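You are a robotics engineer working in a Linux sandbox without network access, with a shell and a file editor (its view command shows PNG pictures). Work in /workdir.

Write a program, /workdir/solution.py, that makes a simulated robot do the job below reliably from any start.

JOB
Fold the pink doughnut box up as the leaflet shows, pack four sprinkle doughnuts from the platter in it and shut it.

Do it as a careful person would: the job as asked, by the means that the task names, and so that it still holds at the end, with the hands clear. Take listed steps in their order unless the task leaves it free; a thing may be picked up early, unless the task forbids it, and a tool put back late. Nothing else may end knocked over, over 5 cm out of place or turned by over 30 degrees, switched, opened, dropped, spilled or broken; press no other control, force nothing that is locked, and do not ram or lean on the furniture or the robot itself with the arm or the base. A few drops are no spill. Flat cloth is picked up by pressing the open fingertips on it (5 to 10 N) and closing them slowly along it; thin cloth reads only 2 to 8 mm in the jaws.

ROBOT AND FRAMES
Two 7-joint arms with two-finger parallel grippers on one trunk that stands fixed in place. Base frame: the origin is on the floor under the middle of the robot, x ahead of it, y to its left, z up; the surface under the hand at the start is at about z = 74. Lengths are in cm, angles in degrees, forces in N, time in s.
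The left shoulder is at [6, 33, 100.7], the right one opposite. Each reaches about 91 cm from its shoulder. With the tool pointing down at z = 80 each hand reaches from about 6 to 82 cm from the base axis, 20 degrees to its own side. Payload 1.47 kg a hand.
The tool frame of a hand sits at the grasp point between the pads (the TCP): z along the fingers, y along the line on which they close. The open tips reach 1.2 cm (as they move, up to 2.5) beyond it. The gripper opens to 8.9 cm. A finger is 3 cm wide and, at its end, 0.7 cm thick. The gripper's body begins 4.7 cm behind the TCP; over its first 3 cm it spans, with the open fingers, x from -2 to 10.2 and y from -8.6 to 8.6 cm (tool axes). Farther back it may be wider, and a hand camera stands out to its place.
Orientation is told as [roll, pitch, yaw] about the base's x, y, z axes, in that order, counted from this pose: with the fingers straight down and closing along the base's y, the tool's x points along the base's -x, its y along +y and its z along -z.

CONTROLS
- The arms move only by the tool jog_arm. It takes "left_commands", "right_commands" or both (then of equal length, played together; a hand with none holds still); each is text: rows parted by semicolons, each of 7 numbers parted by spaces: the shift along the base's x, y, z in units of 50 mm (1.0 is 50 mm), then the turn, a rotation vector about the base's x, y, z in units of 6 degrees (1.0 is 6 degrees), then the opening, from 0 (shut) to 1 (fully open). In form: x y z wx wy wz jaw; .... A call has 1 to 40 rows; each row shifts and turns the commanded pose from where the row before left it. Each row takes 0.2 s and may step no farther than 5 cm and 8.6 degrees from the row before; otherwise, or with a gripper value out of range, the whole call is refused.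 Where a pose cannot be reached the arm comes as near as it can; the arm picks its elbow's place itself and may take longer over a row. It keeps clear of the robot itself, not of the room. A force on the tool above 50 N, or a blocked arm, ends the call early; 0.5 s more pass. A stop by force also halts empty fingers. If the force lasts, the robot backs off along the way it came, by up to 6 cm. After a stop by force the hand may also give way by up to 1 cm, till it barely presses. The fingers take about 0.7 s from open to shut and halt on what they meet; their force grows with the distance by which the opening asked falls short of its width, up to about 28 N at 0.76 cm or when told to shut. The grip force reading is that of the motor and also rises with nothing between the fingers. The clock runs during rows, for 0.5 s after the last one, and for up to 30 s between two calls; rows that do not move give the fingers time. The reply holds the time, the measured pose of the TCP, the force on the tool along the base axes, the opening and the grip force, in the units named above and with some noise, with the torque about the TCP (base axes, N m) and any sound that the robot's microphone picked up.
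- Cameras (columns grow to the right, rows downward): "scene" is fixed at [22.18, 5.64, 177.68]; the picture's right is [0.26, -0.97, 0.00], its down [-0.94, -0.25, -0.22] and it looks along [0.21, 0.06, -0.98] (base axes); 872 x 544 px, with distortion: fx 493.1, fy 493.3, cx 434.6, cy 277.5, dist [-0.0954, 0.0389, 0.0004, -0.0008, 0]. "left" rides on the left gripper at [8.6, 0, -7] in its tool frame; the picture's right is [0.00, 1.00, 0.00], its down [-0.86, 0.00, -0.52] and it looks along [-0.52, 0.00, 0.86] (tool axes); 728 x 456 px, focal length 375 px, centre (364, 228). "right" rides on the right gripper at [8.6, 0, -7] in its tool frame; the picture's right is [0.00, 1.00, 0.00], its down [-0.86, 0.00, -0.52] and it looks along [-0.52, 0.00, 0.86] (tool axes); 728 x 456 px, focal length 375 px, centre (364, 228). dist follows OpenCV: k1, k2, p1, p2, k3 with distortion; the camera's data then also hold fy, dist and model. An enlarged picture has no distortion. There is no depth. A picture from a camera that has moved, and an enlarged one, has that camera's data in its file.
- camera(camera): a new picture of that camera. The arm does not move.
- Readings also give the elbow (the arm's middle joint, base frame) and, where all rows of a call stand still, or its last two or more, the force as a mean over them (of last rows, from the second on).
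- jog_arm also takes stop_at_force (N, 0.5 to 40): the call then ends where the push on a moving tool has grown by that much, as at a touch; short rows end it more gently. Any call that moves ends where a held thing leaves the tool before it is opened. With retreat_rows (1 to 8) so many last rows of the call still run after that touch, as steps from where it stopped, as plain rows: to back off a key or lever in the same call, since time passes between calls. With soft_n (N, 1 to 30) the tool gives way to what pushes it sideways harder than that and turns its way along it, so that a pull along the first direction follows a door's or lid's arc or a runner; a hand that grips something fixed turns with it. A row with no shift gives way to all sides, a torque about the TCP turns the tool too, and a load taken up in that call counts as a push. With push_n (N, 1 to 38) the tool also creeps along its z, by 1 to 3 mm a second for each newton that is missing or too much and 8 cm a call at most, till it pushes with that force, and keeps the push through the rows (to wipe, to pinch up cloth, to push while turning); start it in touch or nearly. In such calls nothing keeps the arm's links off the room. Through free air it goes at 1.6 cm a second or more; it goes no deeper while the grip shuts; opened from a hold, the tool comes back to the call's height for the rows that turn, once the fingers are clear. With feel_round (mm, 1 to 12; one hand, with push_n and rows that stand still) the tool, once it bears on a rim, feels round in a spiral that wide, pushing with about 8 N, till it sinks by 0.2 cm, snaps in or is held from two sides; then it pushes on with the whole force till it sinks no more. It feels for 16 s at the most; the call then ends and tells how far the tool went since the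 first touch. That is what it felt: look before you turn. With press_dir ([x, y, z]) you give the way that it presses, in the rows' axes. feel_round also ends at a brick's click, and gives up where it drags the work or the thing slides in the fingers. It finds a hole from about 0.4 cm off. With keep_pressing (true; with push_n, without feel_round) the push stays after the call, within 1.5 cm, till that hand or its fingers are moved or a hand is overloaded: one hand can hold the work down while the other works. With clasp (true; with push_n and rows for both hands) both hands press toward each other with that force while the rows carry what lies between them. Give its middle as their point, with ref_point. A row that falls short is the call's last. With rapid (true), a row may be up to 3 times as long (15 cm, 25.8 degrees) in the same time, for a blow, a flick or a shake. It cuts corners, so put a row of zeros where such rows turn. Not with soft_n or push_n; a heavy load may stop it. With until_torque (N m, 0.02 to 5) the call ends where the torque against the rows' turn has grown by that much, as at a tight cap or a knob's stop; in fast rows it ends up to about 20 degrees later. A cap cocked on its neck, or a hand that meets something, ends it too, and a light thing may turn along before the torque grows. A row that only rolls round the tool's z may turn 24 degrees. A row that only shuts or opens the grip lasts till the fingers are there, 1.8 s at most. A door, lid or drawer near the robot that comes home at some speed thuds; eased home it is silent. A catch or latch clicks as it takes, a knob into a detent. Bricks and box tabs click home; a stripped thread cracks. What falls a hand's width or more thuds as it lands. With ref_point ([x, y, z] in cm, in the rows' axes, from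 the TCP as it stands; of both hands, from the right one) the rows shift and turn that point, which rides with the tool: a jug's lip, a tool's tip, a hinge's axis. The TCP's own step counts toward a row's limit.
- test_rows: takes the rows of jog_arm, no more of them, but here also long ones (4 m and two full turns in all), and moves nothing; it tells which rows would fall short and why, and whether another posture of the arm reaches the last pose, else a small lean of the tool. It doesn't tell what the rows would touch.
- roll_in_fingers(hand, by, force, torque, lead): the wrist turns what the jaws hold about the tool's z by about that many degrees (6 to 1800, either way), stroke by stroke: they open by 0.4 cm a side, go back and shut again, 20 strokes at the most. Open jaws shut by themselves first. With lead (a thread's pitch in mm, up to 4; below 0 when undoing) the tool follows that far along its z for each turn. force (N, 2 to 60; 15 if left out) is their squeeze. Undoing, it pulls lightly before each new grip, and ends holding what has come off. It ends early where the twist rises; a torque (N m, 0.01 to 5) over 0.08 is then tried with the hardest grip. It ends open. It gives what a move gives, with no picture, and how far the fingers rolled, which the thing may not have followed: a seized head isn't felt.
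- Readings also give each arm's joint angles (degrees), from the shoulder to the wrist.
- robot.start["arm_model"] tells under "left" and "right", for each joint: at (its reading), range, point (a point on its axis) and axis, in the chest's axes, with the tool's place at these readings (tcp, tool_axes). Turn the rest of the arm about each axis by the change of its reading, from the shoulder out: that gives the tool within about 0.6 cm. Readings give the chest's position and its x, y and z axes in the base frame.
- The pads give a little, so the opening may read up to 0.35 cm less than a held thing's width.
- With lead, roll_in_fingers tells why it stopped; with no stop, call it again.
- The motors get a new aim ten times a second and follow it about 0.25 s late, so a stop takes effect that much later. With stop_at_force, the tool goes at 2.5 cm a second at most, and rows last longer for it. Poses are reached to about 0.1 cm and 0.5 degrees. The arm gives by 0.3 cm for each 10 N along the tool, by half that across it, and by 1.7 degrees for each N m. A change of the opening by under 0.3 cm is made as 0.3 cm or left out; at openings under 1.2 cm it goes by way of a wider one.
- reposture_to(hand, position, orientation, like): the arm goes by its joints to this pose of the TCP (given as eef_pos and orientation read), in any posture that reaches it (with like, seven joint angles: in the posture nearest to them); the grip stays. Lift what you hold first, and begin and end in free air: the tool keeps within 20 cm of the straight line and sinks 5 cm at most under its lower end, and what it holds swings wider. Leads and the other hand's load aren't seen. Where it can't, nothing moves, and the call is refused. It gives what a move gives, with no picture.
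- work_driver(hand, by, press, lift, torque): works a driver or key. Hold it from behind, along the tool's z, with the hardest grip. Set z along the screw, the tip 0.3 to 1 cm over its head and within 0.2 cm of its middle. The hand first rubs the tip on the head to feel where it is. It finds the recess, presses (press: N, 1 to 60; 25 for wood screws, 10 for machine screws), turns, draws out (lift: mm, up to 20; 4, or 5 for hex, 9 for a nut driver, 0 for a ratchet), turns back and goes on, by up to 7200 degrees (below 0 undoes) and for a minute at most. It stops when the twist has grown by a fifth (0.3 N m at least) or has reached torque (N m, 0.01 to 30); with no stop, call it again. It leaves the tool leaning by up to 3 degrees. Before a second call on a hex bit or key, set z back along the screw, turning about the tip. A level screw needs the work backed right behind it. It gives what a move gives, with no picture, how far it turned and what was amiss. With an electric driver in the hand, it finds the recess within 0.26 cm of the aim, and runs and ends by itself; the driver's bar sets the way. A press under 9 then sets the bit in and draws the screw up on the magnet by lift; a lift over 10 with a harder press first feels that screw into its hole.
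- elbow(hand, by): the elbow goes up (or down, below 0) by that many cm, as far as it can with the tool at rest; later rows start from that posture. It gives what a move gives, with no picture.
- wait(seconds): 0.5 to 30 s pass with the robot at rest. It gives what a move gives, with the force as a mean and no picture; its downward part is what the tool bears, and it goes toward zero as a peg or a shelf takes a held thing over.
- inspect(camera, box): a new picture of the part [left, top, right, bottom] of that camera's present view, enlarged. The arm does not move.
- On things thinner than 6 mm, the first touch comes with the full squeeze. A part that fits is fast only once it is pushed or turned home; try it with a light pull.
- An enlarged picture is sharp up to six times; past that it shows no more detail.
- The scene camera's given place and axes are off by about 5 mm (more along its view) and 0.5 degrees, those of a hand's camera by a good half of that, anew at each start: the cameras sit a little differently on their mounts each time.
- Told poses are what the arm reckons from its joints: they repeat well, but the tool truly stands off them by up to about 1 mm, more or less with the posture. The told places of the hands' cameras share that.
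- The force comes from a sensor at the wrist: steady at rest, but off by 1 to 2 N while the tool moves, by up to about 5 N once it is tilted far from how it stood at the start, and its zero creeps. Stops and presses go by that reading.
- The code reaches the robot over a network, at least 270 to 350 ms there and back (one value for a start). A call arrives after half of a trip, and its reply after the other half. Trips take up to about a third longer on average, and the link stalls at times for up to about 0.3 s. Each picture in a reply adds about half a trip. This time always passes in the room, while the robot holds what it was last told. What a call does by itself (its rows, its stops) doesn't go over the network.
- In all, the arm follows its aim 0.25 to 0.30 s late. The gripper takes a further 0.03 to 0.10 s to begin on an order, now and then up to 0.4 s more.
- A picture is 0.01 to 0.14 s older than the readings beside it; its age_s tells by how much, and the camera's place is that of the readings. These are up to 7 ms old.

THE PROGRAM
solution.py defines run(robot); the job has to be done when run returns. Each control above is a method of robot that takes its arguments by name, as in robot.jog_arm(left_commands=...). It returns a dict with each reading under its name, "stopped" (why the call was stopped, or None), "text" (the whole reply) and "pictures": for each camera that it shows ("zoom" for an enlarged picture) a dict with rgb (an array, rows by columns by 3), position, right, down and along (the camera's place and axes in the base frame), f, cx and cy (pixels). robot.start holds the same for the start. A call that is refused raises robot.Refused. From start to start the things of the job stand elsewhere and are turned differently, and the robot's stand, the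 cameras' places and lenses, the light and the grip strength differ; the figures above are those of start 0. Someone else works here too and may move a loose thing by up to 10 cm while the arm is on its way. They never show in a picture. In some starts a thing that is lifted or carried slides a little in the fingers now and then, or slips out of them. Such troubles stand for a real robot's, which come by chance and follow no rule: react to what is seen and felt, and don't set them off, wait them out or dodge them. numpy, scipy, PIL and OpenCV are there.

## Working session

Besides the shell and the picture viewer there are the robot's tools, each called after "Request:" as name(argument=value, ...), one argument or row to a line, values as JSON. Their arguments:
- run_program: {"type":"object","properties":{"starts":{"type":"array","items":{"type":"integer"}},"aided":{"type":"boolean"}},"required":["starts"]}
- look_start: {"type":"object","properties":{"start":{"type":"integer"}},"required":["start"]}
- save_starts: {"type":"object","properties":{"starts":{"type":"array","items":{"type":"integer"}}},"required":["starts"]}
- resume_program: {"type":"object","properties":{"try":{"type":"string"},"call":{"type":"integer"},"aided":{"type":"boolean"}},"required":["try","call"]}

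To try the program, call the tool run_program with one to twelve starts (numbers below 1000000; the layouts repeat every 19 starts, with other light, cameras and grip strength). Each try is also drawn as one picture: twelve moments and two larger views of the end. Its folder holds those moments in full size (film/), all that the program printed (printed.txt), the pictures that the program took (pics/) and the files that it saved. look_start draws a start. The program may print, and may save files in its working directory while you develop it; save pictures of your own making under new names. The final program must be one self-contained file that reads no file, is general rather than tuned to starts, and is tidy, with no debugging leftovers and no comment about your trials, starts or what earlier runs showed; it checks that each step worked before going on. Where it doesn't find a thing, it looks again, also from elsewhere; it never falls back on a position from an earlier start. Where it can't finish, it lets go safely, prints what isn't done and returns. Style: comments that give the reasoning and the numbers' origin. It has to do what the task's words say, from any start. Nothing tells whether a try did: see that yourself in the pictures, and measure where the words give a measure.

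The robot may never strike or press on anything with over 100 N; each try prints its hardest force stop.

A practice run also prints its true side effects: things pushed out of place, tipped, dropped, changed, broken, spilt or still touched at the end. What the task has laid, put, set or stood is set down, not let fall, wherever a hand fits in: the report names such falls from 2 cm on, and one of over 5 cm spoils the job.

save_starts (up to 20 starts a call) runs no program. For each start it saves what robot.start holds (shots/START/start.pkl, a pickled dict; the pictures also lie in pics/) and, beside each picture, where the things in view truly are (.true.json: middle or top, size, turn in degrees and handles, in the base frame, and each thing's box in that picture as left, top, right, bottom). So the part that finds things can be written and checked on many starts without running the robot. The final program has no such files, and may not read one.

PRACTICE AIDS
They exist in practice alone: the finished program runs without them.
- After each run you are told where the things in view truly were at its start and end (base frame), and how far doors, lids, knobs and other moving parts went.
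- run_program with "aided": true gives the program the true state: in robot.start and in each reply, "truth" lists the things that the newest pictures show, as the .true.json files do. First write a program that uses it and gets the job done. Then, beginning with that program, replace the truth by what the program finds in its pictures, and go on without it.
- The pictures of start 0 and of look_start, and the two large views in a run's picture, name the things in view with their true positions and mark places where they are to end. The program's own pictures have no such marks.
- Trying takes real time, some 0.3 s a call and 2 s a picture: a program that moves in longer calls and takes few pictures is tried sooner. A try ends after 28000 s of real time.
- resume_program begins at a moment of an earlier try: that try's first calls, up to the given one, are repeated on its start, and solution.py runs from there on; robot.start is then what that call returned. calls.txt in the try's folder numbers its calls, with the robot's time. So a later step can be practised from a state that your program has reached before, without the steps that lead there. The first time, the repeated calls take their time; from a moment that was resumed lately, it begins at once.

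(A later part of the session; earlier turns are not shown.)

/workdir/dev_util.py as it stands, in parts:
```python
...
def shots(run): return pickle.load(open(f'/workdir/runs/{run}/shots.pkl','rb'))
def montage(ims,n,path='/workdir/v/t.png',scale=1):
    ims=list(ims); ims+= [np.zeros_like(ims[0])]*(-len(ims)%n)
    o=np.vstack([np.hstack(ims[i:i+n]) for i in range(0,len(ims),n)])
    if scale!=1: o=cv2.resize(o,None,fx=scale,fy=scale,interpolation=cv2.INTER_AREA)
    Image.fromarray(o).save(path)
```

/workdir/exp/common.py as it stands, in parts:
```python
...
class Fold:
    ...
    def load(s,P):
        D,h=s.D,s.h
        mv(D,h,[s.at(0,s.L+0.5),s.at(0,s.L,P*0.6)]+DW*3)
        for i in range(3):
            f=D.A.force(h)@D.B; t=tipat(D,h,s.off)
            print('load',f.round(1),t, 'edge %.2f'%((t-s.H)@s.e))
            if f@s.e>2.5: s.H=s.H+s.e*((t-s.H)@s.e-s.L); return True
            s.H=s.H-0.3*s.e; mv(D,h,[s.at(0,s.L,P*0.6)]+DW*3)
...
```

```bash
cd /workdir && cat exp/common.py && for f in e8 e10 e16; do echo "#### $f"; cat exp/$f.py; done
```

```text
np.set_printoptions(suppress=True)
def tip_len(w): return 2.44-5.427+np.sqrt(5.5**2-(w/2-0.893)**2)
SHORT={'left side':'LS','right side':'RS','left front ear':'LFE','right front ear':'RFE','left back ear':'LBE','right back ear':'RBE','front wall':'FW','wall top':'WT','inner wall':'IW','back wall':'BW','lid':'LID','left lid wing':'LW','right lid wing':'RW','lid flap':'TUCK'}
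class Dev:
    def __init__(s,robot):
        s.robot=robot; s.A=Arms(robot); s.C={h:Chain(arm_start(robot),h) for h in HANDS} ; s.T={}; s.seen={}; s.upd(robot.start); s.frame()
    def upd(s,r):
        s.now={}
        for t in r.get('truth',[]):
            n=t['name'].replace('pink doughnut box ',''); s.T[n]=t; s.now[n]=t
    def frame(s):
        b=s.T['pink doughnut box']; s.c=np.array([b['centre'][0],b['centre'][1],74.0]); s.B=rot('z',b['yaw'])
    def W(s,p): return s.c+s.B@np.asarray(p,float)
    def pose(s,p,R,off=(0,0,2.44)):
        Rw=s.B@R
        return (s.W(p)-Rw@np.asarray(off,float),Rw)
    def show(s,tag,h=None,r=None,skip=()):
        r=r or s.A.last; s.upd(r)
        out=tag
        if h: out+=' %s tcp%s F%s w%.2f'%(h[0],((r[h+'_eef_pos']-s.c)@s.B).round(2),(s.A.force(h)@s.B).round(1),r[h+'_gripper_width'])
        b=s.now.get('pink doughnut box')
        if b: out+=' box%s y%.0f t%.0f'%(((b['centre']-s.c)@s.B).round(1),b['yaw'],b['tilt'])
        out+=' '+' '.join('%s%.0f'%(SHORT.get(n,n),t['now']) for n,t in s.now.items() if 'now' in t and abs(t['now'])>=0.5 and abs(t['now']-s.seen.get(n,0))>=0.5)
        for n,t in s.now.items():
            if 'now' in t and abs(t['now']-s.seen.get(n,0))>=0.5:
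                if abs(t['now'])<0.5: out+=' %s0'%SHORT.get(n,n)
                s.seen[n]=t['now']
        extra=[l for l in r['text'].split('\n') if not any(l.startswith(k) for k in ('clock','stops so','left_','right_','chest','left joints allow','right joints allow'))]
        print(out,' | '.join(extra)[:200])
    def joints(s):
        print(s.A.last['left_joint angles'],s.A.last['right_joint angles'])
def tool(psi,lu=0,lv=0): return rot('x',-lv)@rot('y',lu)@rot('z',psi)@DOWN
Z=np.array([0,0,1.0]); TIP=np.array([0,0,2.44]); DW=[(None,)]
def mv(D,h,way,**kw): return D.A.go(**{h:way},**kw)
def tipat(D,h,off): p,R=D.A.measured(h); return ((p+R@np.asarray(off)-D.c)@D.B).round(2)

KJ=np.array([900,1200,1000,800,500,800,300])*100.0
def give(D,h,off):
    # 3x3 in the box frame: cm of command beyond the tip per N that it exerts
    p,R=D.A.measured(h); J=D.C[h].jacobian(D.A.last[h+'_joint angles'],p+R@np.asarray(off))[:3]
    return D.B.T@((J/KJ)@J.T+0.023*np.eye(3))@D.B
def corner(R,d):
    # tool offset of the shut tip's lowest corner on the face that looks along d
    y=np.sign(R[:,1]@d)*0.62; x=-1.4*np.sign(R[2,0]) if abs(R[2,0])>0.05 else 0
    return np.array([x,y,2.44])
def lowest(R):
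    d=R[2]; return np.array([-1.35*np.sign(d[0])*min(1,abs(d[0])/0.05),-0.62*np.sign(d[1])*min(1,abs(d[1])/0.05),2.44])
def hover(D,h,uv,R,z=1.2,high=9):
    off=lowest(R); mv(D,h,[D.pose([*uv,high],R,off)+(0,),D.pose([*uv,z],R,off)])
def press(D,h,uv,R,force=32,want=(0,0),z=0.31):
    off=lowest(R); C=give(D,h,off); P=np.array([*uv,z])
    mv(D,h,[D.pose(P,R,off),D.pose(P+C@np.array([*want,-force]),R,off)]+DW*2,step=0.6); D.show('press',h)
class Fold:
    def __init__(s,D,h,H,e,L,R,back=-15):
        s.D,s.h,s.L,s.R,s.back=D,h,L,R,back; s.H=np.array([*H,0.155]); s.e=np.array([*e,0.0]); s.off=corner(R,-s.e)
    def touch(s,gap=0.8):
        D,h=s.D,s.h; S=s.H+s.e*(s.L+gap); S[2]=0
        mv(D,h,[D.pose(S+9*Z,s.R,s.off)+(0,),D.pose(S+0.6*Z,s.R,s.off)])
        mv(D,h,[D.pose(S-0.5*Z,s.R,s.off)],step=0.2,stop_at_force=2)
        s.z=(D.A.aim[h][0]+D.A.aim[h][1]@s.off)[2]-74; s.C=give(D,h,s.off)
    def at(s,a,r,P=0,N=0):
        c,n=np.cos(np.radians(a)),np.sin(np.radians(a)); d=c*s.e+n*Z; m=c*Z-n*s.e
        Q=rot(np.cross(s.e,Z),s.back*np.clip((a-100)/50,0,1))@s.R
        return s.D.pose(s.H+r*d-0.155*m+s.z*Z*max(c,0)+s.C@(N*m-P*d),Q,s.off)
    def lift(s,top,P=15,M=24,slide=0.7):
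        L=s.L; way=[s.at(0,L),s.at(0,L,P)]+DW*2
        for a in list(np.arange(10,top,10))+[top]:
            k=np.clip((a-40)/40,0,1); way.append(s.at(a,L-slide*k,P*(1-k),M/L*min(1,a/20)))
        return way
    def load(s,P):
        D,h=s.D,s.h
        mv(D,h,[s.at(0,s.L+0.5),s.at(0,s.L,P*0.6)]+DW*3)
        for i in range(3):
            f=D.A.force(h)@D.B; t=tipat(D,h,s.off)
            print('load',f.round(1),t, 'edge %.2f'%((t-s.H)@s.e))
            if f@s.e>2.5: s.H=s.H+s.e*((t-s.H)@s.e-s.L); return True
            s.H=s.H-0.3*s.e; mv(D,h,[s.at(0,s.L,P*0.6)]+DW*3)
    def angle(s):
        t=tipat(s.D,s.h,s.off)-s.H; x,z=t@s.e,t[2]; r=np.hypot(x,z)
        return '%.1f r%.2f'%(np.degrees(np.arctan2(z,x)+np.arcsin(0.155/r)),r)

def arm_start(robot):
    if 'arm_model' in robot.start: return robot.start
    import pickle; return pickle.load(open('/workdir/shots/3/start.pkl','rb'))
# finger points (tool frame): pads and backing bars
FINGER=np.array([[x*a,y*b,z] for a in(-1,1) for b in(-1,1) for x,y,z in ((1.5,.62,2.2),(1.5,.62,-1.0),(.8,1.27,1.5),(.8,1.27,-1.0))])
def ear_way(D,su,sv,R,angles,r=4.2,z=1.3):
    way=[]; P=(FINGER-TIP)@R.T
    for a in angles:
        c,s=np.cos(np.radians(a)),np.sin(np.radians(a))
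        d=np.array([-su*s,sv*c,0]); m=np.array([-su*c,-sv*s,0])
        way.append(D.pose(np.array([7.65*su,7.82*sv,z])+r*d-(0.155+(P@m).max())*m,R))
    return way
def up(D,*hs,dz=10):
    D.A.go(**{h:[(D.A.measured(h)[0]+0.2*Z,),(D.A.measured(h)[0]+dz*Z,)] for h in hs})

def raise_flap(D,F,top,P=15,M=22,n=3):
    h=F.h; L=F.L; A=D.A
    for i in range(n):
        F.load(P)
        mv(D,h,[F.at(0,L,P*.8)]+[F.at(np.degrees(z/L),L,P*.8,min(M/L,1.2*np.degrees(z/L)/L)) for z in (.15,.3,.5,.8,1.1)]+DW)
        D.show('pre '+F.angle(),h)
        a=np.degrees(1.1/L)
        mv(D,h,[F.at(a,L+0.7),F.at(0,L+0.7),F.at(0,L),F.at(0,L,P)]+DW*2)
        mv(D,h,[F.at(np.degrees(z),L,P,min(M/L,1.2*np.degrees(z)/L)) for z in np.r_[.15/L,np.arange(.35/L,0.5,.3/L)]]+DW*2)
        D.show('lift '+F.angle(),h)
        if (A.force(h)@D.B)@F.e>3: break
        mv(D,h,[F.at(28,L+1.5),F.at(0,L+0.8)])
    way=[]
    for a in list(np.arange(40,top,10))+[top]:
        k=np.clip((a-30)/40,0,1); way.append(F.at(a,L-0.7*k,P*(1-k),M/L))
    mv(D,h,way+DW*2); D.show('top '+F.angle(),h)
    mv(D,h,[F.at(a,L-0.7) for a in range(int(top),60,-15)]); D.show('off')
#### e8
def run(robot):
    D=Dev(robot); A=D.A
    for s,hh,wh,RH in ((1,'right','left',tool(-90,-22,-12)),(-1,'left','right',tool(180,8,15))):
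        D.upd(A.last); D.frame()
        pw={'left':90,'right':-90}[wh]
        F=Fold(D,wh,(7.65*s,0),(s,0),5.12,tool(pw,0,20*s))
        mv(D,wh,[D.pose([13*s,5*s,14],F.R)+(0,)])
        mv(D,hh,[D.pose([-4*s,-5*s,14],RH)+(0,)])
        hover(D,hh,(-4*s,0),RH)
        F.touch()
        press(D,hh,(-4*s,0),RH,32,(3*s,0))
        mv(D,wh,F.lift(140)+DW*2); D.show('lift %s'%(F.angle(),),wh); D.show('holder',hh)
        D.joints()
        for a in (150,160,165,170):
            mv(D,wh,[F.at(120,4.4),F.at(a-10,4.4,0,5),F.at(a,4.4,0,5.5)]+DW*2); D.show('a%d %s'%(a,F.angle()),wh)
            mv(D,wh,[F.at(130,4.4),F.at(105,4.4),F.at(70,4.4)]+DW); D.show('off')
            if D.T['left side' if s<0 else 'right side']['now']>87: break
        A.go(**{hh:[(A.measured(hh)[0]+0.2*Z,),(A.measured(hh)[0]+12*Z,)],wh:[(A.aim[wh][0]+10*Z,)]}); D.show('up')
    robot.camera(camera='right')
#### e10
def run(robot):
    D=Dev(robot); A=D.A
    for sv,hh,wh,RH,hv in ((1,'right','left',tool(-90,0,-20),-13),(-1,'left','right',tool(90,0,20),18)):
        D.upd(A.last); D.frame()
        RW=tool(90*sv,0,5*sv)
        A.go(**{wh:[D.pose([0,14*sv,12],RW)],hh:[D.pose([0,hv,12],RH)]})
        hover(D,hh,(0,hv),RH); press(D,hh,(0,hv),RH,20)
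        for su in (-1,1):
            w=ear_way(D,su,sv,RW,[-55])[0]
            mv(D,wh,[(w[0]+7*Z,w[1]),w]+ear_way(D,su,sv,RW,range(-40,100,15))); D.show('e95')
            for top in ((110,130,150) if su<0 else (150,)):
                mv(D,wh,ear_way(D,su,sv,RW,list(range(80,top,15))+[top])+DW*2); D.show('e%d'%top,wh)
                mv(D,wh,ear_way(D,su,sv,RW,list(range(top,45,-15)))); D.show('off')
            up(D,wh,dz=8)
        up(D,hh)
    robot.camera(camera='right')
#### e16
def run(robot):
    D=Dev(robot); A=D.A
    sv,hh,wh,RH,hv=-1,'left','right',tool(90,0,20),18
    RW=tool(90*sv,0,5*sv)
    hover(D,hh,(0,hv),RH); press(D,hh,(0,hv),RH,20)
    for su in (-1,1):
        w=ear_way(D,su,sv,RW,[40])[0]
        mv(D,wh,[(w[0]+7*Z,w[1]),w])
        for top in (160,170):
            mv(D,wh,ear_way(D,su,sv,RW,list(range(80,top,15))+[top])+DW*2); D.show('e%d'%top,wh)
            mv(D,wh,ear_way(D,su,sv,RW,list(range(top,45,-15)))); D.show('off')
        up(D,wh,dz=8)
    for su in (-1,1):
        P=lambda u,z: D.pose([su*u,-4,z],RW)
        mv(D,wh,[P(10.5,9),P(10.5,4.3)])
        for u in (8.3,8.0):
            mv(D,wh,[P(u,4.3)]+DW*2,step=1); D.show('push %.1f'%u,wh)
            mv(D,wh,[P(9.5,4.3)],step=1); D.show('off')
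        mv(D,wh,[P(10.5,9)])
    up(D,hh)
```

```bash
cd /workdir && for f in e17 e18 e19 e20 e21 e26 p2 e27; do echo "#### $f"; cat exp/$f.py; done
```

```text
#### e17
def run(robot):
    D=Dev(robot); A=D.A
    RH=tool(270,0,15)
    F=Fold(D,'right',(-4.2,-8.15),(0,-1),11.0,tool(-180,-10,0),back=0)
    RW=tool(-90,0,-5)
    R0=tool(90,0,20); hover(D,'left',(0,18),R0); press(D,'left',(0,18),R0,20)
    P=lambda u,z: D.pose([u,-5,z],RW)
    mv(D,'right',[P(11.5,9),P(11.5,2.5)])
    for u in (9.2,9.0,8.9):
        mv(D,'right',[P(u,2.5)]+DW*2,step=1); D.show('push %.1f'%u,'right')
    mv(D,'right',[P(11,2.5),P(11,9)],step=1); D.show('off')
    A.go(right=[D.pose([0,-19,14],F.R)]); up(D,'left')
    A.go(left=[D.pose([0,18,14],RH)]); hover(D,'left',(0,4),RH)
    F.touch(); print('z',F.z); press(D,'left',(0,4),RH,28)
    L=F.L
    F.load(10); mv(D,'right',[F.at(0,L,8)]+[F.at(a,L,8,1) for a in (1,2,4,6)]+[F.at(6,L+0.8),F.at(0,L+0.8),F.at(0,L),F.at(0,L,10)]+DW*2); D.show('P','right'); way=[]
    for a in (1,2,3.5,5,7,9,11,13,15,17,19,21,24,27,30,33,36): way.append(F.at(a,L-0.1*min(1,a/18),10,1.5*min(1,a/18)))
    mv(D,'right',way); D.show('lift '+F.angle(),'right')
    if D.T['front wall']['now']<10: return
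    mv(D,'right',[F.at(a,L-0.1-0.7*k,10*(1-k),2) for a,k in ((48,.25),(60,.5),(72,.75),(84,1),(95,1))]); D.show('up '+F.angle(),'right')
    def over(a,r=4.4):
        c,s=np.cos(np.radians(a)),np.sin(np.radians(a))
        H=np.array([-2,-8.15,5.265])+0.66*np.array([0,np.sin(np.radians(min(a,90))),np.cos(np.radians(min(a,90)))])
        d=np.array([0,s,c]); m=np.array([0,c,-s]); R=tool(-180,-10,-15*np.clip(min(a/40,(150-a)/50),0,1))
        P=(FINGER[[0,2,4,6,8,10,12,14]]-TIP)@R.T
        P=P[P@d+r<5.3]
        return D.pose(H+r*d-(0.155+(P@m).max())*m+0.25*m,R)
    for a,r in ((30,3),(45,2.5),(60,2.5),(75,2.5),(90,2.5),(110,3),(130,4),(150,4.4),(165,4.4),(180,4.4)):
        mv(D,'right',[over(a-10,r),over(a,r)]+DW); D.show('o%d'%a,'right')
    robot.camera(camera='right')
#### e18
def run(robot):
    D=Dev(robot); A=D.A
    R=tool(-180); U=-1
    def si(vi,w,z): return D.pose([U,vi-w/2,z],R,(0,0,tip_len(w)))+(w/8.88,)
    def st(vo,w,z): return si(vo+w,w,z)
    mv(D,'right',[si(-5.0,0,7.0),si(-4.2,0,7.0)]+DW,step=1); D.show('a','right')
    mv(D,'right',[si(-4.2,w,7.0) for w in (1.3,2.1,3,3.8,4.6)]+DW*2,step=1); D.show('open','right')
    for a in ((-8.6,4.5,5.5),(-8.4,4.4,4),(-8.35,4.2,2.5),(-8.35,3.7,1.3),(-8.35,3.2,0.7),(-8.35,2.7,0.9),(-8.35,2.2,1.2),(-8.35,1.7,1.5),(-8.35,1.3,1.8),(-8.35,0.9,1.9)):
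        mv(D,'right',[st(*a)]+DW*3,step=0.7); D.show('%s g%.0f'%(a,A.last['right_finger_force']),'right')
    robot.camera(camera='right')
#### e19
def run(robot):
    D=Dev(robot); A=D.A
    D.c[:2]+=D.B[:2,:2]@[-0.1,0.1]
    R=tool(-180); U=-1
    def si(vi,w,z): return D.pose([U,vi-w/2,z],R,(0,0,tip_len(w)))+(w/8.88,)
    def st(vo,w,z): return si(vo+w,w,z)
    A.jaw['right']=0.9/8.88
    for a in ((-8.2,0.5,1.9),(-8.2,0.5,0.9),(-8.0,0.1,0.9),(-8.0,0.1,0.5),(-8.35,1.25,0.5),(-8.2,0.6,0.5),(-8.8,2.0,0.8),(-9.8,4,0.8)):
        mv(D,'right',[st(*a)]+DW*4,step=0.7); D.show('%s g%.0f'%(a,A.last['right_finger_force']),'right')
    robot.camera(camera='right')
#### e20
def run(robot):
    D=Dev(robot); A=D.A
    R=tool(-180); h='right'
    up(D,h,dz=7); mv(D,h,[D.pose([0,-7.7,7],R)+(0,)]+DW*3)
    C=give(D,h,TIP)
    for f in (3,6,10,15,20,26,32):
        mv(D,h,[D.pose(np.array([0,-7.7,5.5])+C@[0,0,-f],R)]+DW*2,step=0.5); D.show('f%d %s'%(f,tipat(D,h,TIP)),h)
    print(A.last['text'][-300:])
    up(D,h,dz=5); D.show('up',h)
    robot.camera(camera='right')
#### e21
def run(robot):
    D=Dev(robot); A=D.A
    mv(D,'right',[D.pose([0,-20,16],tool(-90))])
    RH=tool(270,0,15); off=lowest(RH)
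    press(D,'left',(0,4),RH,6)
    mv(D,'left',[(A.aim['left'][0]+D.B@[0,-8.5,0],)]+DW,step=1); D.show('drag','left')
    up(D,'left'); D.frame()
    for s in (1,-1):
        RH=tool(-20 if s>0 else -160,-8*s,-25)
        F=Fold(D,'left',(7.28*s,21),(s,0),4.25,tool(270,0,15))
        mv(D,'left',[D.pose([12*s,30,14],F.R)+(0,)])
        mv(D,'right',[D.pose([-3*s,8,14],RH)+(0,)]); hover(D,'right',(-2.5*s,21),RH)
        F.touch(); press(D,'right',(-2.5*s,21),RH,32,(3*s,0))
        raise_flap(D,F,170); D.joints()
        up(D,'left','right'); D.show('up'); D.frame()
        mv(D,'right',[D.pose([0,0,14],RH)])
    RH=tool(-160,0,-25)
    F=Fold(D,'left',(0,28.55),(0,1),4.3,tool(180,0,0))
    mv(D,'left',[D.pose([0,36,14],F.R)+(0,)])
    hover(D,'right',(0,18),RH); F.touch(); press(D,'right',(0,18),RH,30,(0,3))
    raise_flap(D,F,174); D.joints()
    up(D,'left','right'); D.show('up')
    robot.camera(camera='left')
#### e26
def lidpt(bw,lid,r):
    H=np.array([0,8.15,0.155]); d=lambda a: np.array([0,np.cos(np.radians(a)),np.sin(np.radians(a))])
    return H+5.1*d(bw)+r*d(bw+lid)-0.155*d(bw+lid+90)
def run(robot):
    D=Dev(robot); A=D.A
    RG=tool(-180,0,-35); og=lowest(RG)
    mv(D,'right',[D.pose([0,-7.75,14],RG,og),D.pose([0,-7.75,6.3],RG,og)]); press(D,'right',(0,-7.75),RG,18,z=5.4)
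    RW=tool(90,0,5)
    for su in (-1,1):
        w=ear_way(D,su,1,RW,[50])[0]
        mv(D,'left',[(w[0]+9*Z,w[1]),w]+ear_way(D,su,1,RW,list(range(65,170,15))+[170])+DW*2+ear_way(D,su,1,RW,range(170,55,-15))); up(D,'left',dz=9)
    H=np.array([0,8.15,0.155]); T0=rot('x',-20)
    def g(a,w,dz=0):
        Q=rot('x',a); return D.pose(H+Q@([0,20.4,0]+T0@[0,0,1.8+dz]),Q@T0@tool(180))+(w/8.88,)
    mv(D,'left',[g(0,3,8),g(0,3),g(0,0)]+DW*3); D.show('grip','left')
    mv(D,'left',[g(a,0) for a in range(4,61,4)]+DW); D.show('60','left')
    mv(D,'left',[g(a,0) for a in range(56,20,-4)]+[g(22,0),g(22,3),(None,),g(22,3,6)]); D.show('rel')
    off=np.array([-1.5,0,2.44])
    P=lambda bw,lid,r,lean: D.pose(lidpt(bw,lid,r),tool(270,0,lean),off)+(0,)
    mv(D,'left',[D.pose([0,34,16],tool(270,0,35),off)+(0,),D.pose([0,32,2.7],tool(270,0,35),off),P(8,0,13.4,35)]); D.show('under')
    mv(D,'left',[P(*w) for w in ((20,0,13.4,35),(35,0,13.4,35),(50,0,13.4,30),(65,0,13.4,25),(80,0,13.4,20),(90,5,13.4,15),(90,20,13,15),(90,30,12,15),(90,40,10,12),(90,50,7,10))]+DW,step=1.5); D.show('50')
    oi=np.array([0,-0.62,2.44]); RP=tool(-180,0,-25)
    G=lambda v,z,R=RP: D.pose([0,v,z],R,oi)
    def T(lid,t,r=3.7):
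        a=np.radians(90+lid+t); p=lidpt(90,lid,15.3)+r*np.array([0,np.cos(a),np.sin(a)])+0.155*np.array([0,np.sin(a),-np.cos(a)])+0.155*np.array([0,-np.sin(np.radians(90+lid)),np.cos(np.radians(90+lid))])
        return G(p[1],p[2])
    def sh(t): D.show('%s %s %s'%(t,(A.force('left')@D.B).round(1),(A.force('right')@D.B).round(1)))
    mv(D,'right',[G(-7.3,7,RG),G(-12,8.5)]); sh('away')
    mv(D,'left',[P(90,a,7,10) for a in (56,62,67,71)]+DW,step=1); sh(71)
    mv(D,'right',[T(70,t) for t in (55,70,85,95,103)]+DW,step=0.7); sh('push')
    A.go(left=[P(90,77,7,10)]+DW,right=[G(-6.9,6.6)]+DW,step=0.5); sh(77)
    mv(D,'right',[G(-13,7.5)]); sh('away')
    for a in (82,86,89,92,95): mv(D,'left',[P(90,a,7,min(10,max(0,88-a)))]+DW,step=0.6); sh(a)
    up(D,'left',dz=8); D.show('up'); A.last=robot.wait(seconds=10); D.show('wait')
    robot.camera(camera='left')
#### p2
def lidpt(bw,lid,r):
    H=np.array([0,8.15,0.155]); d=lambda a: np.array([0,np.cos(np.radians(a)),np.sin(np.radians(a))])
    return H+5.1*d(bw)+r*d(bw+lid)-0.155*d(bw+lid+90)
def run(robot):
    D=Dev(robot); A=D.A
    RG=tool(-180,0,-35); og=lowest(RG)
    off=np.array([-1.5,0,2.44])
    P=lambda bw,lid,r,lean: D.pose(lidpt(bw,lid,r),tool(270,0,lean),off)+(0,)
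    def hold(): mv(D,'right',[D.pose([0,-7.75,14],RG,og),D.pose([0,-7.75,6.3],RG,og)],step=2.5); press(D,'right',(0,-7.75),RG,18,z=5.4)
    up(D,'right'); up(D,'left',dz=4); pair(D,'bw14',30); D.show('pair'); D.frame(); hold()
    mv(D,'left',[D.pose([0,34,24],tool(270,0,35),off)+(0,),D.pose([0,34,16],tool(270,0,35),off),D.pose([0,32,2.7],tool(270,0,35),off),P(8,0,13.4,35)]); D.show('under')
    W=((20,0,13.4,35),(35,0,13.4,35),(50,0,13.4,30),(65,0,13.4,25),(80,0,13.4,20),(90,5,13.4,15),(90,15,13.4,15))
    mv(D,'left',[P(*w) for w in W]+DW,step=1.5); D.show('90')
    mv(D,'left',[P(*w) for w in W[::-1]]+DW,step=1.5); D.show('back')
    mv(D,'left',[D.pose([0,35,8],tool(270,0,35),off),D.pose([0,35,26],tool(270,0,35),off)]); up(D,'right'); D.show('free')
    pair(D,'bw',34); D.show('pair'); D.frame(); hold()
    mv(D,'left',[D.pose([0,35,30],tool(270,0,35),off)+(0,),D.pose([0,35,8],tool(270,0,35),off),P(20,0,13.4,35)])
    mv(D,'left',[P(*w) for w in W[1:]+((90,30,12,15),(90,40,10,12),(90,50,7,10))]+DW,step=1.5); D.show('50')
    oi=np.array([0,-0.62,2.44]); RP=tool(-180,0,-25)
    G=lambda v,z,R=RP: D.pose([0,v,z],R,oi)
    def T(lid,t,r=3.7):
        a=np.radians(90+lid+t); p=lidpt(90,lid,15.3)+r*np.array([0,np.cos(a),np.sin(a)])+0.155*np.array([0,np.sin(a),-np.cos(a)])+0.155*np.array([0,-np.sin(np.radians(90+lid)),np.cos(np.radians(90+lid))])
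        return G(p[1],p[2])
    def sh(t): D.show('%s %s %s'%(t,(A.force('left')@D.B).round(1),(A.force('right')@D.B).round(1)))
    mv(D,'right',[G(-7.3,7,RG),G(-12,8.5)])
    mv(D,'left',[P(90,a,7,10) for a in (56,62,67,71)]+DW,step=1); sh(71); snap(D,'right','lid71')
    mv(D,'right',[T(70,t) for t in (55,70,85,95,103)]+DW,step=0.7); sh('push')
    A.go(left=[P(90,77,7,10)]+DW,right=[G(-6.9,6.6)]+DW,step=0.5); sh(77)
    mv(D,'right',[G(-13,7.5)]); sh('away')
    mv(D,'left',[P(90,a,7,min(10,max(0,88-a))) for a in (82,86,89,92,93)]+DW,step=0.6); sh(93)
    up(D,'left','right',dz=12); pair(D,'shut'); D.show('end')
#### e27
def dn(D): return [t for t in D.A.last['truth'] if t['name']=='sprinkle doughnut']
def run(robot):
    D=Dev(robot); A=D.A; h='right'
    up(D,h,dz=8)
    pc=np.array([45.5,-18.4])
    for c,ws in (((47.1,-13.1),(5.4,5.05,4.7)),((50.7,-20),(5.2,4.85,4.5)),((43.9,-23.6),(5.3,4.95,4.6,4.25,3.9))):
        c=np.array(c); d=c-pc
        psi=(np.degrees(np.arctan2(d[1],d[0]))+20)%180-200
        R=rot('z',psi)@DOWN; print(psi)
        def P(c,z,w,R=R): return (np.array([c[0],c[1],z+tip_len(w)]),R,w/8.88)
        def sh(t):
            q=min(dn(D),key=lambda t:np.hypot(*(np.array(t['centre'][:2])-c)))
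            print(t,A.last['right_gripper_width'],A.last['right_finger_force'],A.force(h).round(1),q['centre'],q.get('size'),round(A.measured(h)[0][2]-tip_len(A.last['right_gripper_width']),2),[l[:60] for l in A.last['text'].split('\n') if not l.startswith(('clock','stops so','left_','right_','chest','left joints allow','right joints allow'))])
            return q
        mv(D,h,[P(c,86,5.8),P(c,77.5,5.8)],step=2.5); mv(D,h,[P(c,74.9,5.8)],step=0.3,stop_at_force=2); sh('down'); z=A.aim[h][0][2]-tip_len(5.8)+0.1
        for w in ws:
            mv(D,h,[P(c,z,w)]+DW*3); sh(w)
        mv(D,h,[P(c,79,w)]+DW*3,step=1); sh('up')
        mv(D,h,[P(c,z,w)]+DW*3,step=.6)
        mv(D,h,[P(c,z,6.0)]+DW*3+[P(c,86,6.0)]); q=sh('rel')
    print(q)
```

```bash
cd /workdir && cat dev_util.py vt.py vt1.py vt2.py; cat exp/pcommon.py; cat mk.sh; sed -n 1,200p src/a_base.py | head -120; ls runs | tail -8; ls shots/3 shots/3/pics
```

```text
import numpy as np, cv2, json, pickle
from PIL import Image
def load_start(s):
    d=pickle.load(open(f'/workdir/shots/{s}/start.pkl','rb'))
    T={}
    for c in ['scene','left','right']:
        for t in json.load(open(f'/workdir/shots/{s}/pics/000_{c}.true.json'))['things']:
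            T[t['name'].replace('pink doughnut box ','')]=t
    return d,T
def load_pic(path):
    p=json.load(open(path[:-4]+'.json'))
    p={k:(np.array(v) if isinstance(v,list) else v) for k,v in p.items()}
    p['rgb']=np.array(Image.open(path).convert('RGB'))
    return p
def project(p,P):
    d=np.asarray(P,float)-p['position']
    z=d@p['along']; x=d@p['right']/z; y=d@p['down']/z
    if p.get('dist') is not None:
        k1,k2,p1,p2,k3=p['dist']; r2=x*x+y*y
        g=1+k1*r2+k2*r2*r2+k3*r2**3
        x,y=x*g+2*p1*x*y+p2*(r2+2*x*x), y*g+p1*(r2+2*y*y)+2*p2*x*y
    u=p['cx']+p['f']*x; v=p['cy']+p.get('fy',p['f'])*y
    u=np.where(z>0,u,-1e4)
    return np.stack([u,v],-1)
def rectify(p,z=74.2,x=(10,100),y=(-60,70),res=4):
    X,Y=np.meshgrid(np.arange(x[1],x[0],-1/res),np.arange(y[1],y[0],-1/res),indexing='ij')
    uv=project(p,np.stack([X,Y,np.full_like(X,z)],-1)).astype(np.float32)
    return cv2.remap(p['rgb'],uv[...,0],uv[...,1],cv2.INTER_LINEAR)
def shots(run): return pickle.load(open(f'/workdir/runs/{run}/shots.pkl','rb'))
def montage(ims,n,path='/workdir/v/t.png',scale=1):
    ims=list(ims); ims+= [np.zeros_like(ims[0])]*(-len(ims)%n)
    o=np.vstack([np.hstack(ims[i:i+n]) for i in range(0,len(ims),n)])
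    if scale!=1: o=cv2.resize(o,None,fx=scale,fy=scale,interpolation=cv2.INTER_AREA)
    Image.fromarray(o).save(path)
import time,glob
from dev_util import load_start,shots,montage,Image,pickle
for f in ('a_head','c_model','d_vision'): exec(compile(open(f'/workdir/prog/{f}.py').read(),f,'exec'))
np.set_printoptions(suppress=True,precision=2,linewidth=170)
NAME={'near side':'left side','far side':'right side','near front ear':'left front ear','far front ear':'right front ear','near back ear':'left back ear','far back ear':'right back ear','near wing':'left lid wing','far wing':'right lid wing','tuck':'lid flap'}
def true_carton(T):
    b=T['pink doughnut box']
    return Carton([*b['centre'][:2],b['yaw']],{n:T.get(NAME.get(n,n),{}).get('now',0) for n in PANELS})
def draw(view,carton,k=1):
    im=cv2.resize(view.rgb.clip(0,255).astype(np.uint8),None,fx=k,fy=k,interpolation=cv2.INTER_CUBIC)
    ids,px,ac=view.pink_edges(carton)
    if len(ids):
      off=view.edge_offsets(px,ac,4)
      for p,o in zip(px,off):
        c=(0,0,255) if np.isnan(o) else (0,255,0) if abs(o)<1 else (255,255,0) if abs(o)<2 else (255,0,0)
        cv2.circle(im,tuple(np.round(((p+.5)*k-.5)*16).astype(int)),20,c,-1,cv2.LINE_AA,4)
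    return im
from vt import *
a=shots('052_start3'); V=[View(s['hand'],s['pic']) for s in a]
c0=true_carton(a[-1]['truth']); t=time.time()
c,M=fit_mounts(V[3:],c0.moved(c0.place+[.3,-.3,1])); print(time.time()-t,c0.place,c.place,M)
for v in V:
    v.mount(M[v.hand]); k=fit_carton([v],c); print(v.hand[0],k.place-c.place,round(agreement([v],c),2),end='; ')
R={}
for v in V[3:]:
    ids,px,ac=v.pink_edges(c); off=v.edge_offsets(px,ac,5); P=c.rim()[ids]; Q=v.rays(px+ac*np.nan_to_num(off,posinf=0)[:,None]); Q=v.eye+Q*((P[:,2]-v.eye[2])/Q[:,2])[:,None]
    A=c.rim_along()[ids]@c.axes
    for i,p,q,o,al in zip(ids,c.to_box(P),c.to_box(Q),off,A):
        if np.isfinite(o):
            n=np.cross(al,UP); n*=np.sign(n@(p-PANELS[list(PANELS)[RIM_PANEL[i]]].corners.mean(0)))
            R.setdefault((list(PANELS)[RIM_PANEL[i]],tuple(n[:2].round(1).tolist())),[]).append((q-p)@n)
for k in sorted(R):
    if len(R[k])>8 and abs(np.median(R[k]))>0.04: print(k,len(R[k]),'%.2f'%np.median(R[k]),end='; ')
pickle.dump(M,open('v/M3.pkl','wb')); print()
ims=[]
for run,ii,loose,extra in (('054_start3',(0,1),[n for n in PANELS if 'ear' in n or 'side' in n],{}),('053_start3',(0,1),[n for n in PANELS if n not in('floor','front wall','wall top','inner wall') and 'front ear' not in n],{}),('053_start3',(2,3),['back wall','lid','tuck','near wing','far wing'],{}),('053_start3',(5,6),['back wall','lid'],{})):
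    S=[shots(run)[i] for i in ii]; W=[View(s['hand'],s['pic']).mount(M[s['hand']]) for s in S]
    c0=true_carton(S[-1]['truth'])
    if run[:3]=='053': c0=c0.bent({'near front ear':90,'far front ear':90})
    g=c0.moved(c0.place+[.4,-.4,1]).bent({n:c0.bends[n]+5 for n in loose}); t=time.time()
    k=fit_carton(W,g,loose); print(S[0]['tag'],'%.1fs'%(time.time()-t),k.place-c0.place,'%.2f'%agreement(W,k),' '.join('%s %.0f/%.0f(%.2f)'%(n,k.bends[n],c0.bends[n],agreement(W,k,[n])) for n in loose))
    ims+=[draw(v,k)[:,150:580] for v in W]
montage(ims,4)
from vt import *
a=shots('052_start3'); c=shots('053_start3'); M=pickle.load(open('v/M3.pkl','rb'))
V=[View(s['hand'],s['pic']).mount(M[s['hand']]) for s in a]
t=time.time(); k=search_carton(V[:3],{},range(-180,180,4)); print(k.place,time.time()-t); k=fit_carton(V[:3],k); print(k.place,agreement(V[:3],k))
t=time.time(); room=Room(V[:3],k); print(room.edge,time.time()-t)
for v in (V[1],V[2],V[9],V[10],V[4]):
    print([(p.round(1).tolist(),round(s*1000)) for p,s in find_doughnuts(v,0.6)][:6])
im=np.clip(room.distance*10+100,0,255).astype(np.uint8); im[footprint(WORKTOP,k)>0]=30; im[room.distance<0]=0
im=cv2.resize(cv2.cvtColor(im[::-1,::-1],cv2.COLOR_GRAY2RGB),(728,456))
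montage([im,a[1]['pic']['rgb']],2)
import pickle
CAM=np.array([8.6,0,-7.0]); SHOTS=[]
def lookpose(h,cam,psi,tilt):
    R=rot('z',psi)@DOWN@rot('y',tilt)
    return (np.asarray(cam,float)-R@CAM,R)
def snap(D,h,tag):
    r=D.robot.camera(camera=h); D.upd(r)
    SHOTS.append(dict(tag=tag,hand=h,pic=r['pictures'][h],truth=dict(D.T),now=dict(D.now),pose=(D.A.last[h+'_eef_pos'],D.A.last[h+'_orientation']),w=D.A.last[h+'_gripper_width']))
    pickle.dump(SHOTS,open('shots.pkl','wb'))
def pair(D,tag,H=28):
    A=D.A; yaw=np.degrees(np.arctan2(D.B[1,0],D.B[0,0]))
    A.go(left=[lookpose('left',D.W([0,20,H]),90+yaw,31)+(0,)]+DW*2,right=[lookpose('right',D.W([0,-4,H]),-90+yaw,31)+(0,)]+DW*2)
    snap(D,'left',tag); snap(D,'right',tag)
#!/bin/bash
cat src/a_base.py src/b_kin.py "$@" > solution.py
import numpy as np
import cv2
from scipy.spatial.transform import Rotation, Slerp

DOWN = np.diag([-1.0, 1.0, -1.0])
HANDS = ("left", "right")

def rot(axis, deg):
    a = np.eye(3)["xyz".index(axis)] if isinstance(axis, str) else np.asarray(axis, float)
    return Rotation.from_rotvec(a / np.linalg.norm(a) * np.radians(deg)).as_matrix()

def turn_between(Ra, Rb):
    return np.degrees(Rotation.from_matrix(Rb @ Ra.T).as_rotvec())

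YAW_FROM = {"left": -35.0, "right": -305.0}

def split_turn(h, R):
    up = -R[:, 2]
    axis = np.cross([0, 0, 1.0], up)
    s = np.linalg.norm(axis)
    swing = axis / s * np.degrees(np.arctan2(s, up[2])) if s > 1e-9 else np.zeros(3)
    Y = Rotation.from_rotvec(swing, degrees=True).as_matrix().T @ R @ DOWN
    yaw = np.degrees(np.arctan2(Y[1, 0], Y[0, 0]))
    return np.array([swing[0], swing[1], (yaw - YAW_FROM[h]) % 360 + YAW_FROM[h]])

def join_turn(a):
    return Rotation.from_rotvec([a[0], a[1], 0], degrees=True).as_matrix() @ rot("z", a[2]) @ DOWN

class Arms:
    def __init__(self, robot):
        self.robot = robot
        self.last = robot.start
        self.aim = {h: self.measured(h) for h in HANDS}
        self.jaw = {h: min(1.0, robot.start[h + "_gripper_width"] / 8.88) for h in HANDS}
    def measured(self, h):
        r = self.last
        return (np.array(r[h + "_eef_pos"], float),
                Rotation.from_euler("xyz", r[h + "_orientation"], degrees=True).as_matrix() @ DOWN)
    def force(self, h):
        return np.array(self.last[h + "_contact_force"], float)
    def rows(self, h, way, step, turn):
        p, R = self.aim[h]; jaw = self.jaw[h]; out = []
        for w in way:
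            q = p if w[0] is None else np.asarray(w[0], float)
            Q = R if len(w) < 2 or w[1] is None else w[1]
            jaw = jaw if len(w) < 3 or w[2] is None else w[2]
            a, b = split_turn(h, R), split_turn(h, Q)
            span = np.hypot(np.linalg.norm(b[:2] - a[:2]), b[2] - a[2]) * 1.0
            n = max(1, int(np.ceil(max(np.linalg.norm(q - p) / step, span / turn) - 1e-6)))
            while True:
                Rs = [join_turn(a + (b - a) * i / n) for i in range(n + 1)]
                rv = [turn_between(Rs[i], Rs[i + 1]) for i in range(n)]
                if max(np.linalg.norm(v) for v in rv) < 8.5: break
                n += 1
            out += [np.r_[(q - p) / n / 5, v / 6, jaw] for v in rv]
            p, R = q, Q
        return out
    def go(self, left=None, right=None, step=4.0, turn=8.0, **kw):
        ways = {h: w for h, w in zip(HANDS, (left, right)) if w}
        rows = {h: self.rows(h, w, step, turn) for h, w in ways.items()}
        n = max(len(r) for r in rows.values())
        for h, r in rows.items():
            r += [np.r_[np.zeros(6), r[-1][6]]] * (n - len(r))
        for i in range(0, n, 40):
            cmd = {h + "_commands": ";".join(" ".join("%.5f" % v for v in x) for x in r[i:i + 40]) for h, r in rows.items()}
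            self.last = self.robot.jog_arm(**cmd, **kw)
            for h, r in rows.items():
                p, R = self.aim[h]
                for x in r[i:i + 40]:
                    p = p + x[:3] * 5
                    R = Rotation.from_rotvec(np.radians(x[3:6] * 6)).as_matrix() @ R
                    self.jaw[h] = x[6]
                self.aim[h] = (p, R)
            if "out of reach" in self.last["text"]:
                raise RuntimeError([l for l in self.last["text"].split("\n") if "out of reach" in l])
            if self.last["stopped"] or 'push_n' in kw or 'soft_n' in kw:
                for h in rows:
                    self.aim[h] = self.measured(h)
            if self.last["stopped"]:
                return self.last["stopped"]
        return None
049_start3
050_start3
051_start18
051_start3
051_start7
052_start3
053_start3
054_start3
shots/3:
pics
start.pkl

shots/3/pics:
000_left.json
000_left.png
000_left.true.json
000_right.json
000_right.png
000_right.true.json
000_scene.json
000_scene.png
000_scene.true.json
```

```bash
cd /workdir && python3 -c "
import json,pickle
s=pickle.load(open('shots/3/start.pkl','rb'))
print(s.keys()); print(s['text'][:1500])
t=json.load(open('shots/3/pics/000_scene.true.json'))
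print(json.dumps(t)[:3500])
"; ls runs/054*; cat runs/050*/printed.txt | head -40
```

```text
dict_keys(['stopped', 'text', 'clock', 'left_eef_pos', 'left_orientation', 'left_contact_force', 'left_wrist_torque', 'left_gripper_width', 'left_finger_force', 'left_joint angles', 'left_elbow', 'right_eef_pos', 'right_orientation', 'right_contact_force', 'right_wrist_torque', 'right_gripper_width', 'right_finger_force', 'right_joint angles', 'right_elbow', 'chest position', 'chest axes', 'pictures', 'arm_model'])
clock: 0.0
left_eef_pos: [44.6, 12.35, 98.58]
left_orientation: [-0.1, -0.1, 0.0]
left_contact_force: [0.0, 0.0, 0.0]
left_wrist_torque: [0.0, 0.0, 0.0]
left_gripper_width: 8.88
left_finger_force: 0.2
left_joint angles: [40.4, -6.9, -11.8, 121.3, -1.5, 65.4, -150.6]
left_elbow: [7.91, 32.81, 130.41]
right_eef_pos: [42.66, -18.0, 102.67]
right_orientation: [0.0, -0.1, 0.0]
right_contact_force: [0.0, 0.0, 0.0]
right_wrist_torque: [0.0, 0.0, 0.0]
right_gripper_width: 8.88
right_finger_force: 0.0
right_joint angles: [81.8, -26.8, -49.5, 122.7, -20.7, 76.3, -139.4]
right_elbow: [8.5, -43.6, 128.39]
chest position: [-0.01, 0.0, 100.7]
chest axes: [[1.0, 0.0004, 0.0], [-0.0004, 1.0, 0.0], [0.0, 0.0, 1.0]]
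{"time_s": 0.0, "things": [{"name": "pink doughnut box", "centre": [44.5, 15.9, 74.1], "size": [15.3, 16.3, 0.3], "yaw": 9.0, "tilt": 0, "foot_top_z": [74.0, 74.3], "box": [360, 181, 460, 271]}, {"name": "sprinkle doughnut", "centre": [40.2, -16.9, 75.7], "size": [4.7, 4.9, 2.2], "yaw": -81.0, "tilt": 0, "foot_top_z": [74.6, 76.8], "box": [519, 310, 544, 336]}, {"name": "pink doughnut box inside", "top": [44.5, 16.1, 74.3], "size": [12.6, 12.6], "yaw": 9.0}, {"name": "sprinkle doughnut", "centre": [50.7, -20.0, 75.7], "size": [4.9, 4.7, 2.3], "yaw": -11.0, "tilt": 0, "foot_top_z": [74.6, 76.9], "box": [559, 291, 573, 302]}, {"name": "sprinkle doughnut", "centre": [43.9, -23.6, 75.7], "size": [4.8, 4.8, 2.3], "yaw": 59.0, "tilt": 0, "foot_top_z": [74.6, 76.9], "box": [557, 315, 582, 338]}, {"name": "sprinkle doughnut", "centre": [47.1, -13.1, 75.7], "size": [4.8, 4.8, 2.3], "yaw": -151.0, "tilt": 0, "foot_top_z": [74.6, 76.9], "box": [522, 273, 545, 297]}, {"name": "pink doughnut box front wall", "centre": [46.2, 5.3, 74.1], "moves": "turns", "axis": [-0.99, -0.16, 0.0], "pivot": [45.8, 7.9, 74.1], "now": -0.0, "shut_open": [90.0, 0.0], "box": [430, 207, 482, 281]}, {"name": "pink doughnut box wall top", "centre": [46.7, 2.5, 74.1], "moves": "turns", "axis": [-0.99, -0.16, 0.0], "pivot": [46.6, 2.8, 74.1], "now": -0.0, "shut_open": [90.0, 0.0], "box": [453, 218, 484, 280]}, {"name": "pink doughnut box left side", "centre": [34.5, 14.3, 74.1], "moves": "turns", "axis": [-0.16, 0.99, 0.0], "pivot": [37.0, 14.7, 74.1], "now": -0.0, "shut_open": [90.0, 0.0], "box": [350, 239, 429, 291]}, {"name": "pink doughnut box right side", "centre": [54.6, 17.5, 74.1], "moves": "turns", "axis": [0.16, -0.99, 0.0], "pivot": [52.1, 17.1, 74.1], "now": -0.0, "shut_open": [90.0, 0.0], "box":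 [444, 180, 468, 206]}, {"name": "pink doughnut box left front ear", "centre": [36.1, 3.7, 74.1], "handles": [[37.5, 1.6, 74.1]], "moves": "turns", "axis": [-0.99, -0.16, 0.0], "pivot": [35.6, 6.6, 74.1], "now": -0.0, "shut_open": [90.0, 0.0], "box": [419, 271, 454, 298]}, {"name": "pink doughnut box right front ear", "centre": [56.3, 6.9, 74.1], "handles": [[56.2, 4.6, 74.1]], "moves": "turns", "axis": [-0.99, -0.16, 0.0], "pivot": [55.9, 9.8, 74.1], "now": -0.0, "shut_open": [90.0, 0.0], "box": [461, 187, 491, 217]}, {"name": "pink doughnut box inner wall", "centre": [47.1, -0.3, 74.1], "handles": [[47.4, -2.0, 74.1]], "moves": "turns", "axis": [-0.99, -0.16, 0.0], "pivot": [46.7, 2.2, 74.1], "now": 0.0, "shut_open": [90.0, 0.0], "box": [455, 219, 505, 289]}, {"name": "platter", "centre": [45.5, -18.4, 74.9], "size": [19.2, 19.2, 1.8], "yaw": -151.0, "tilt": 0, "foot_top_z": [74.0, 75.8], "box": [501, 257, 598, 358]}, {"name": "pink doughnut box back wall", "centre": [42.9, 26.5, 74.1], "moves": "turns", "axis": [0.99, 0.16, 0.0], "pivot": [43.3, 24.0, 74.1], "now": -0.0, "shut_open": [90.0, 0.0], "box": [338, 179, 390, 239]}, {"name": "pink doughnut box left back ear", "centre": [32.8, 24.9, 74.1], "handles": [[33.5, 27.2, 74.1]], "moves": "turns", "axis": [0.99, 0.16, 0.0], "pivot": [33.2, 22.1, 74.1], "now": 0.0, "shut_open": [90.0, 0.0], "box": [329, 230, 361, 259]}]}
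calls.txt
film
film.png
pics
printed.txt
shots.pkl
solution.py
-106.79837178130532
down 5.8 0.1 [0.2 0.1 1. ] [47.1, -13.1, 75.7] [4.8, 4.8, 2.3] 75.06 ['stopped in row 8 (right hand): the force on the tool changed']
5.4 5.4 0.2 [-0.1  0.2  0. ] [47.1, -13.1, 75.7] [4.8, 4.8, 2.3] 75.16 []
5.05 5.12 0.1 [-0.1  0.3 -0.2] [47.1, -13.1, 75.7] [4.8, 4.8, 2.3] 75.12 []
4.7 4.72 0.2 [ 0.   0.5 -0.2] [46.9, -13.1, 75.9] None 75.15 []
up 4.72 0.0 [-0.1  0.3 -0.5] [46.9, -13.1, 79.6] None 79.01 []
rel 6.01 0.0 [ 0.1 -0.1 -0.3] [46.9, -13.1, 75.8] None 86.0 []
-197.10272896905238
down 5.72 0.2 [-0.2  0.   1. ] [50.7, -20.0, 75.7] [4.9, 4.7, 2.3] 75.02 ['stopped in row 9 (right hand): the force on the tool changed']
5.2 5.2 0.0 [ 0.1  0.  -0.2] [50.7, -20.0, 75.7] [4.9, 4.7, 2.3] 75.13 []
4.85 4.8 0.0 [-0.2  0.1 -0.3] [50.7, -20.0, 75.7] [4.9, 4.7, 2.3] 75.17 []
4.5 4.52 0.3 [0.  0.3 0. ] [50.8, -20.0, 75.8] None 75.13 []
up 4.52 0.2 [-0.1  0.5 -0.6] [50.8, -20.0, 79.6] None 79.01 []
rel 6.04 0.0 [ 0.2  0.2 -0.2] [50.8, -20.0, 75.8] None 86.07 []
-107.10272896905238
down 5.72 0.0 [0.9 0.4 0.8] [50.8, -20.0, 75.8] None 75.01 ['stopped in row 9 (right hand): the force on the tool changed']
5.3 5.32 0.0 [-0.1  0.  -0.4] [50.8, -20.0, 75.8] None 75.14 []
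4.95 4.91 0.1 [ 0.1  0.3 -0.2] [50.8, -20.0, 75.8] None 75.07 []
4.6 4.56 0.1 [ 0.   0.4 -0.7] [50.8, -20.0, 75.8] None 75.13 []
4.25 4.12 0.8 [ 0.   0.1 -0.3] [50.8, -20.0, 75.8] None 75.09 []
3.9 3.87 1.4 [-0.2  0.3 -0.4] [50.8, -20.0, 75.8] None 75.07 []
up 3.87 1.4 [ 0.  -0.2 -0.2] [50.8, -20.0, 75.8] None 79.01 []
rel 5.95 0.1 [-0.2 -0.1 -0.5] [50.8, -20.0, 75.8] None 85.99 []
{'name': 'sprinkle doughnut', 'centre': [50.8, -20.0, 75.8], 'corners': [[48.2, -20.7, 76.1], [52.3, -21.9, 76.3], [52.9, -18.7, 76.3], [48.6, -18.4, 76.1]], 'top_z': 77.2}
```

```bash
cd /workdir && python3 -c "
from vt import *
a=shots('052_start3')
montage([a[i]['pic']['rgb'] for i in (0,1,2,4)],2)
for s in a: print(s['tag'],s['hand'],np.round(s['pic']['position'],1))
"; ls runs/050*/pics runs/049*/pics runs/051*/pics
```

```text
survey left [ 50.1  37.9 119. ]
survey right [ 50.  -12.1 119. ]
survey right [ 50.   11.9 119. ]
flat left [ 41.5  35.6 102. ]
flat right [ 45.1  11.9 102. ]
cal left [45.6  9.8 99. ]
cal left [56.9 27.8 99. ]
cal left [40.9 39.5 99. ]
cal right [42.2 29.6 99. ]
cal right [58.4 18.  99. ]
cal right [47. -0. 99.]
runs/051_start18/pics:
000_left.json
000_left.png
000_right.json
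000_right.png
000_scene.json
000_scene.png
005_left.json
005_left.png

runs/051_start3/pics:
000_left.json
000_left.png
000_right.json
000_right.png
000_scene.json
000_scene.png
005_left.json
005_left.png

runs/051_start7/pics:
000_left.json
000_left.png
000_right.json
000_right.png
000_scene.json
000_scene.png
006_left.json
006_left.pngls: cannot access 'runs/050*/pics': No such file or directory
ls: cannot access 'runs/049*/pics': No such file or directory
```

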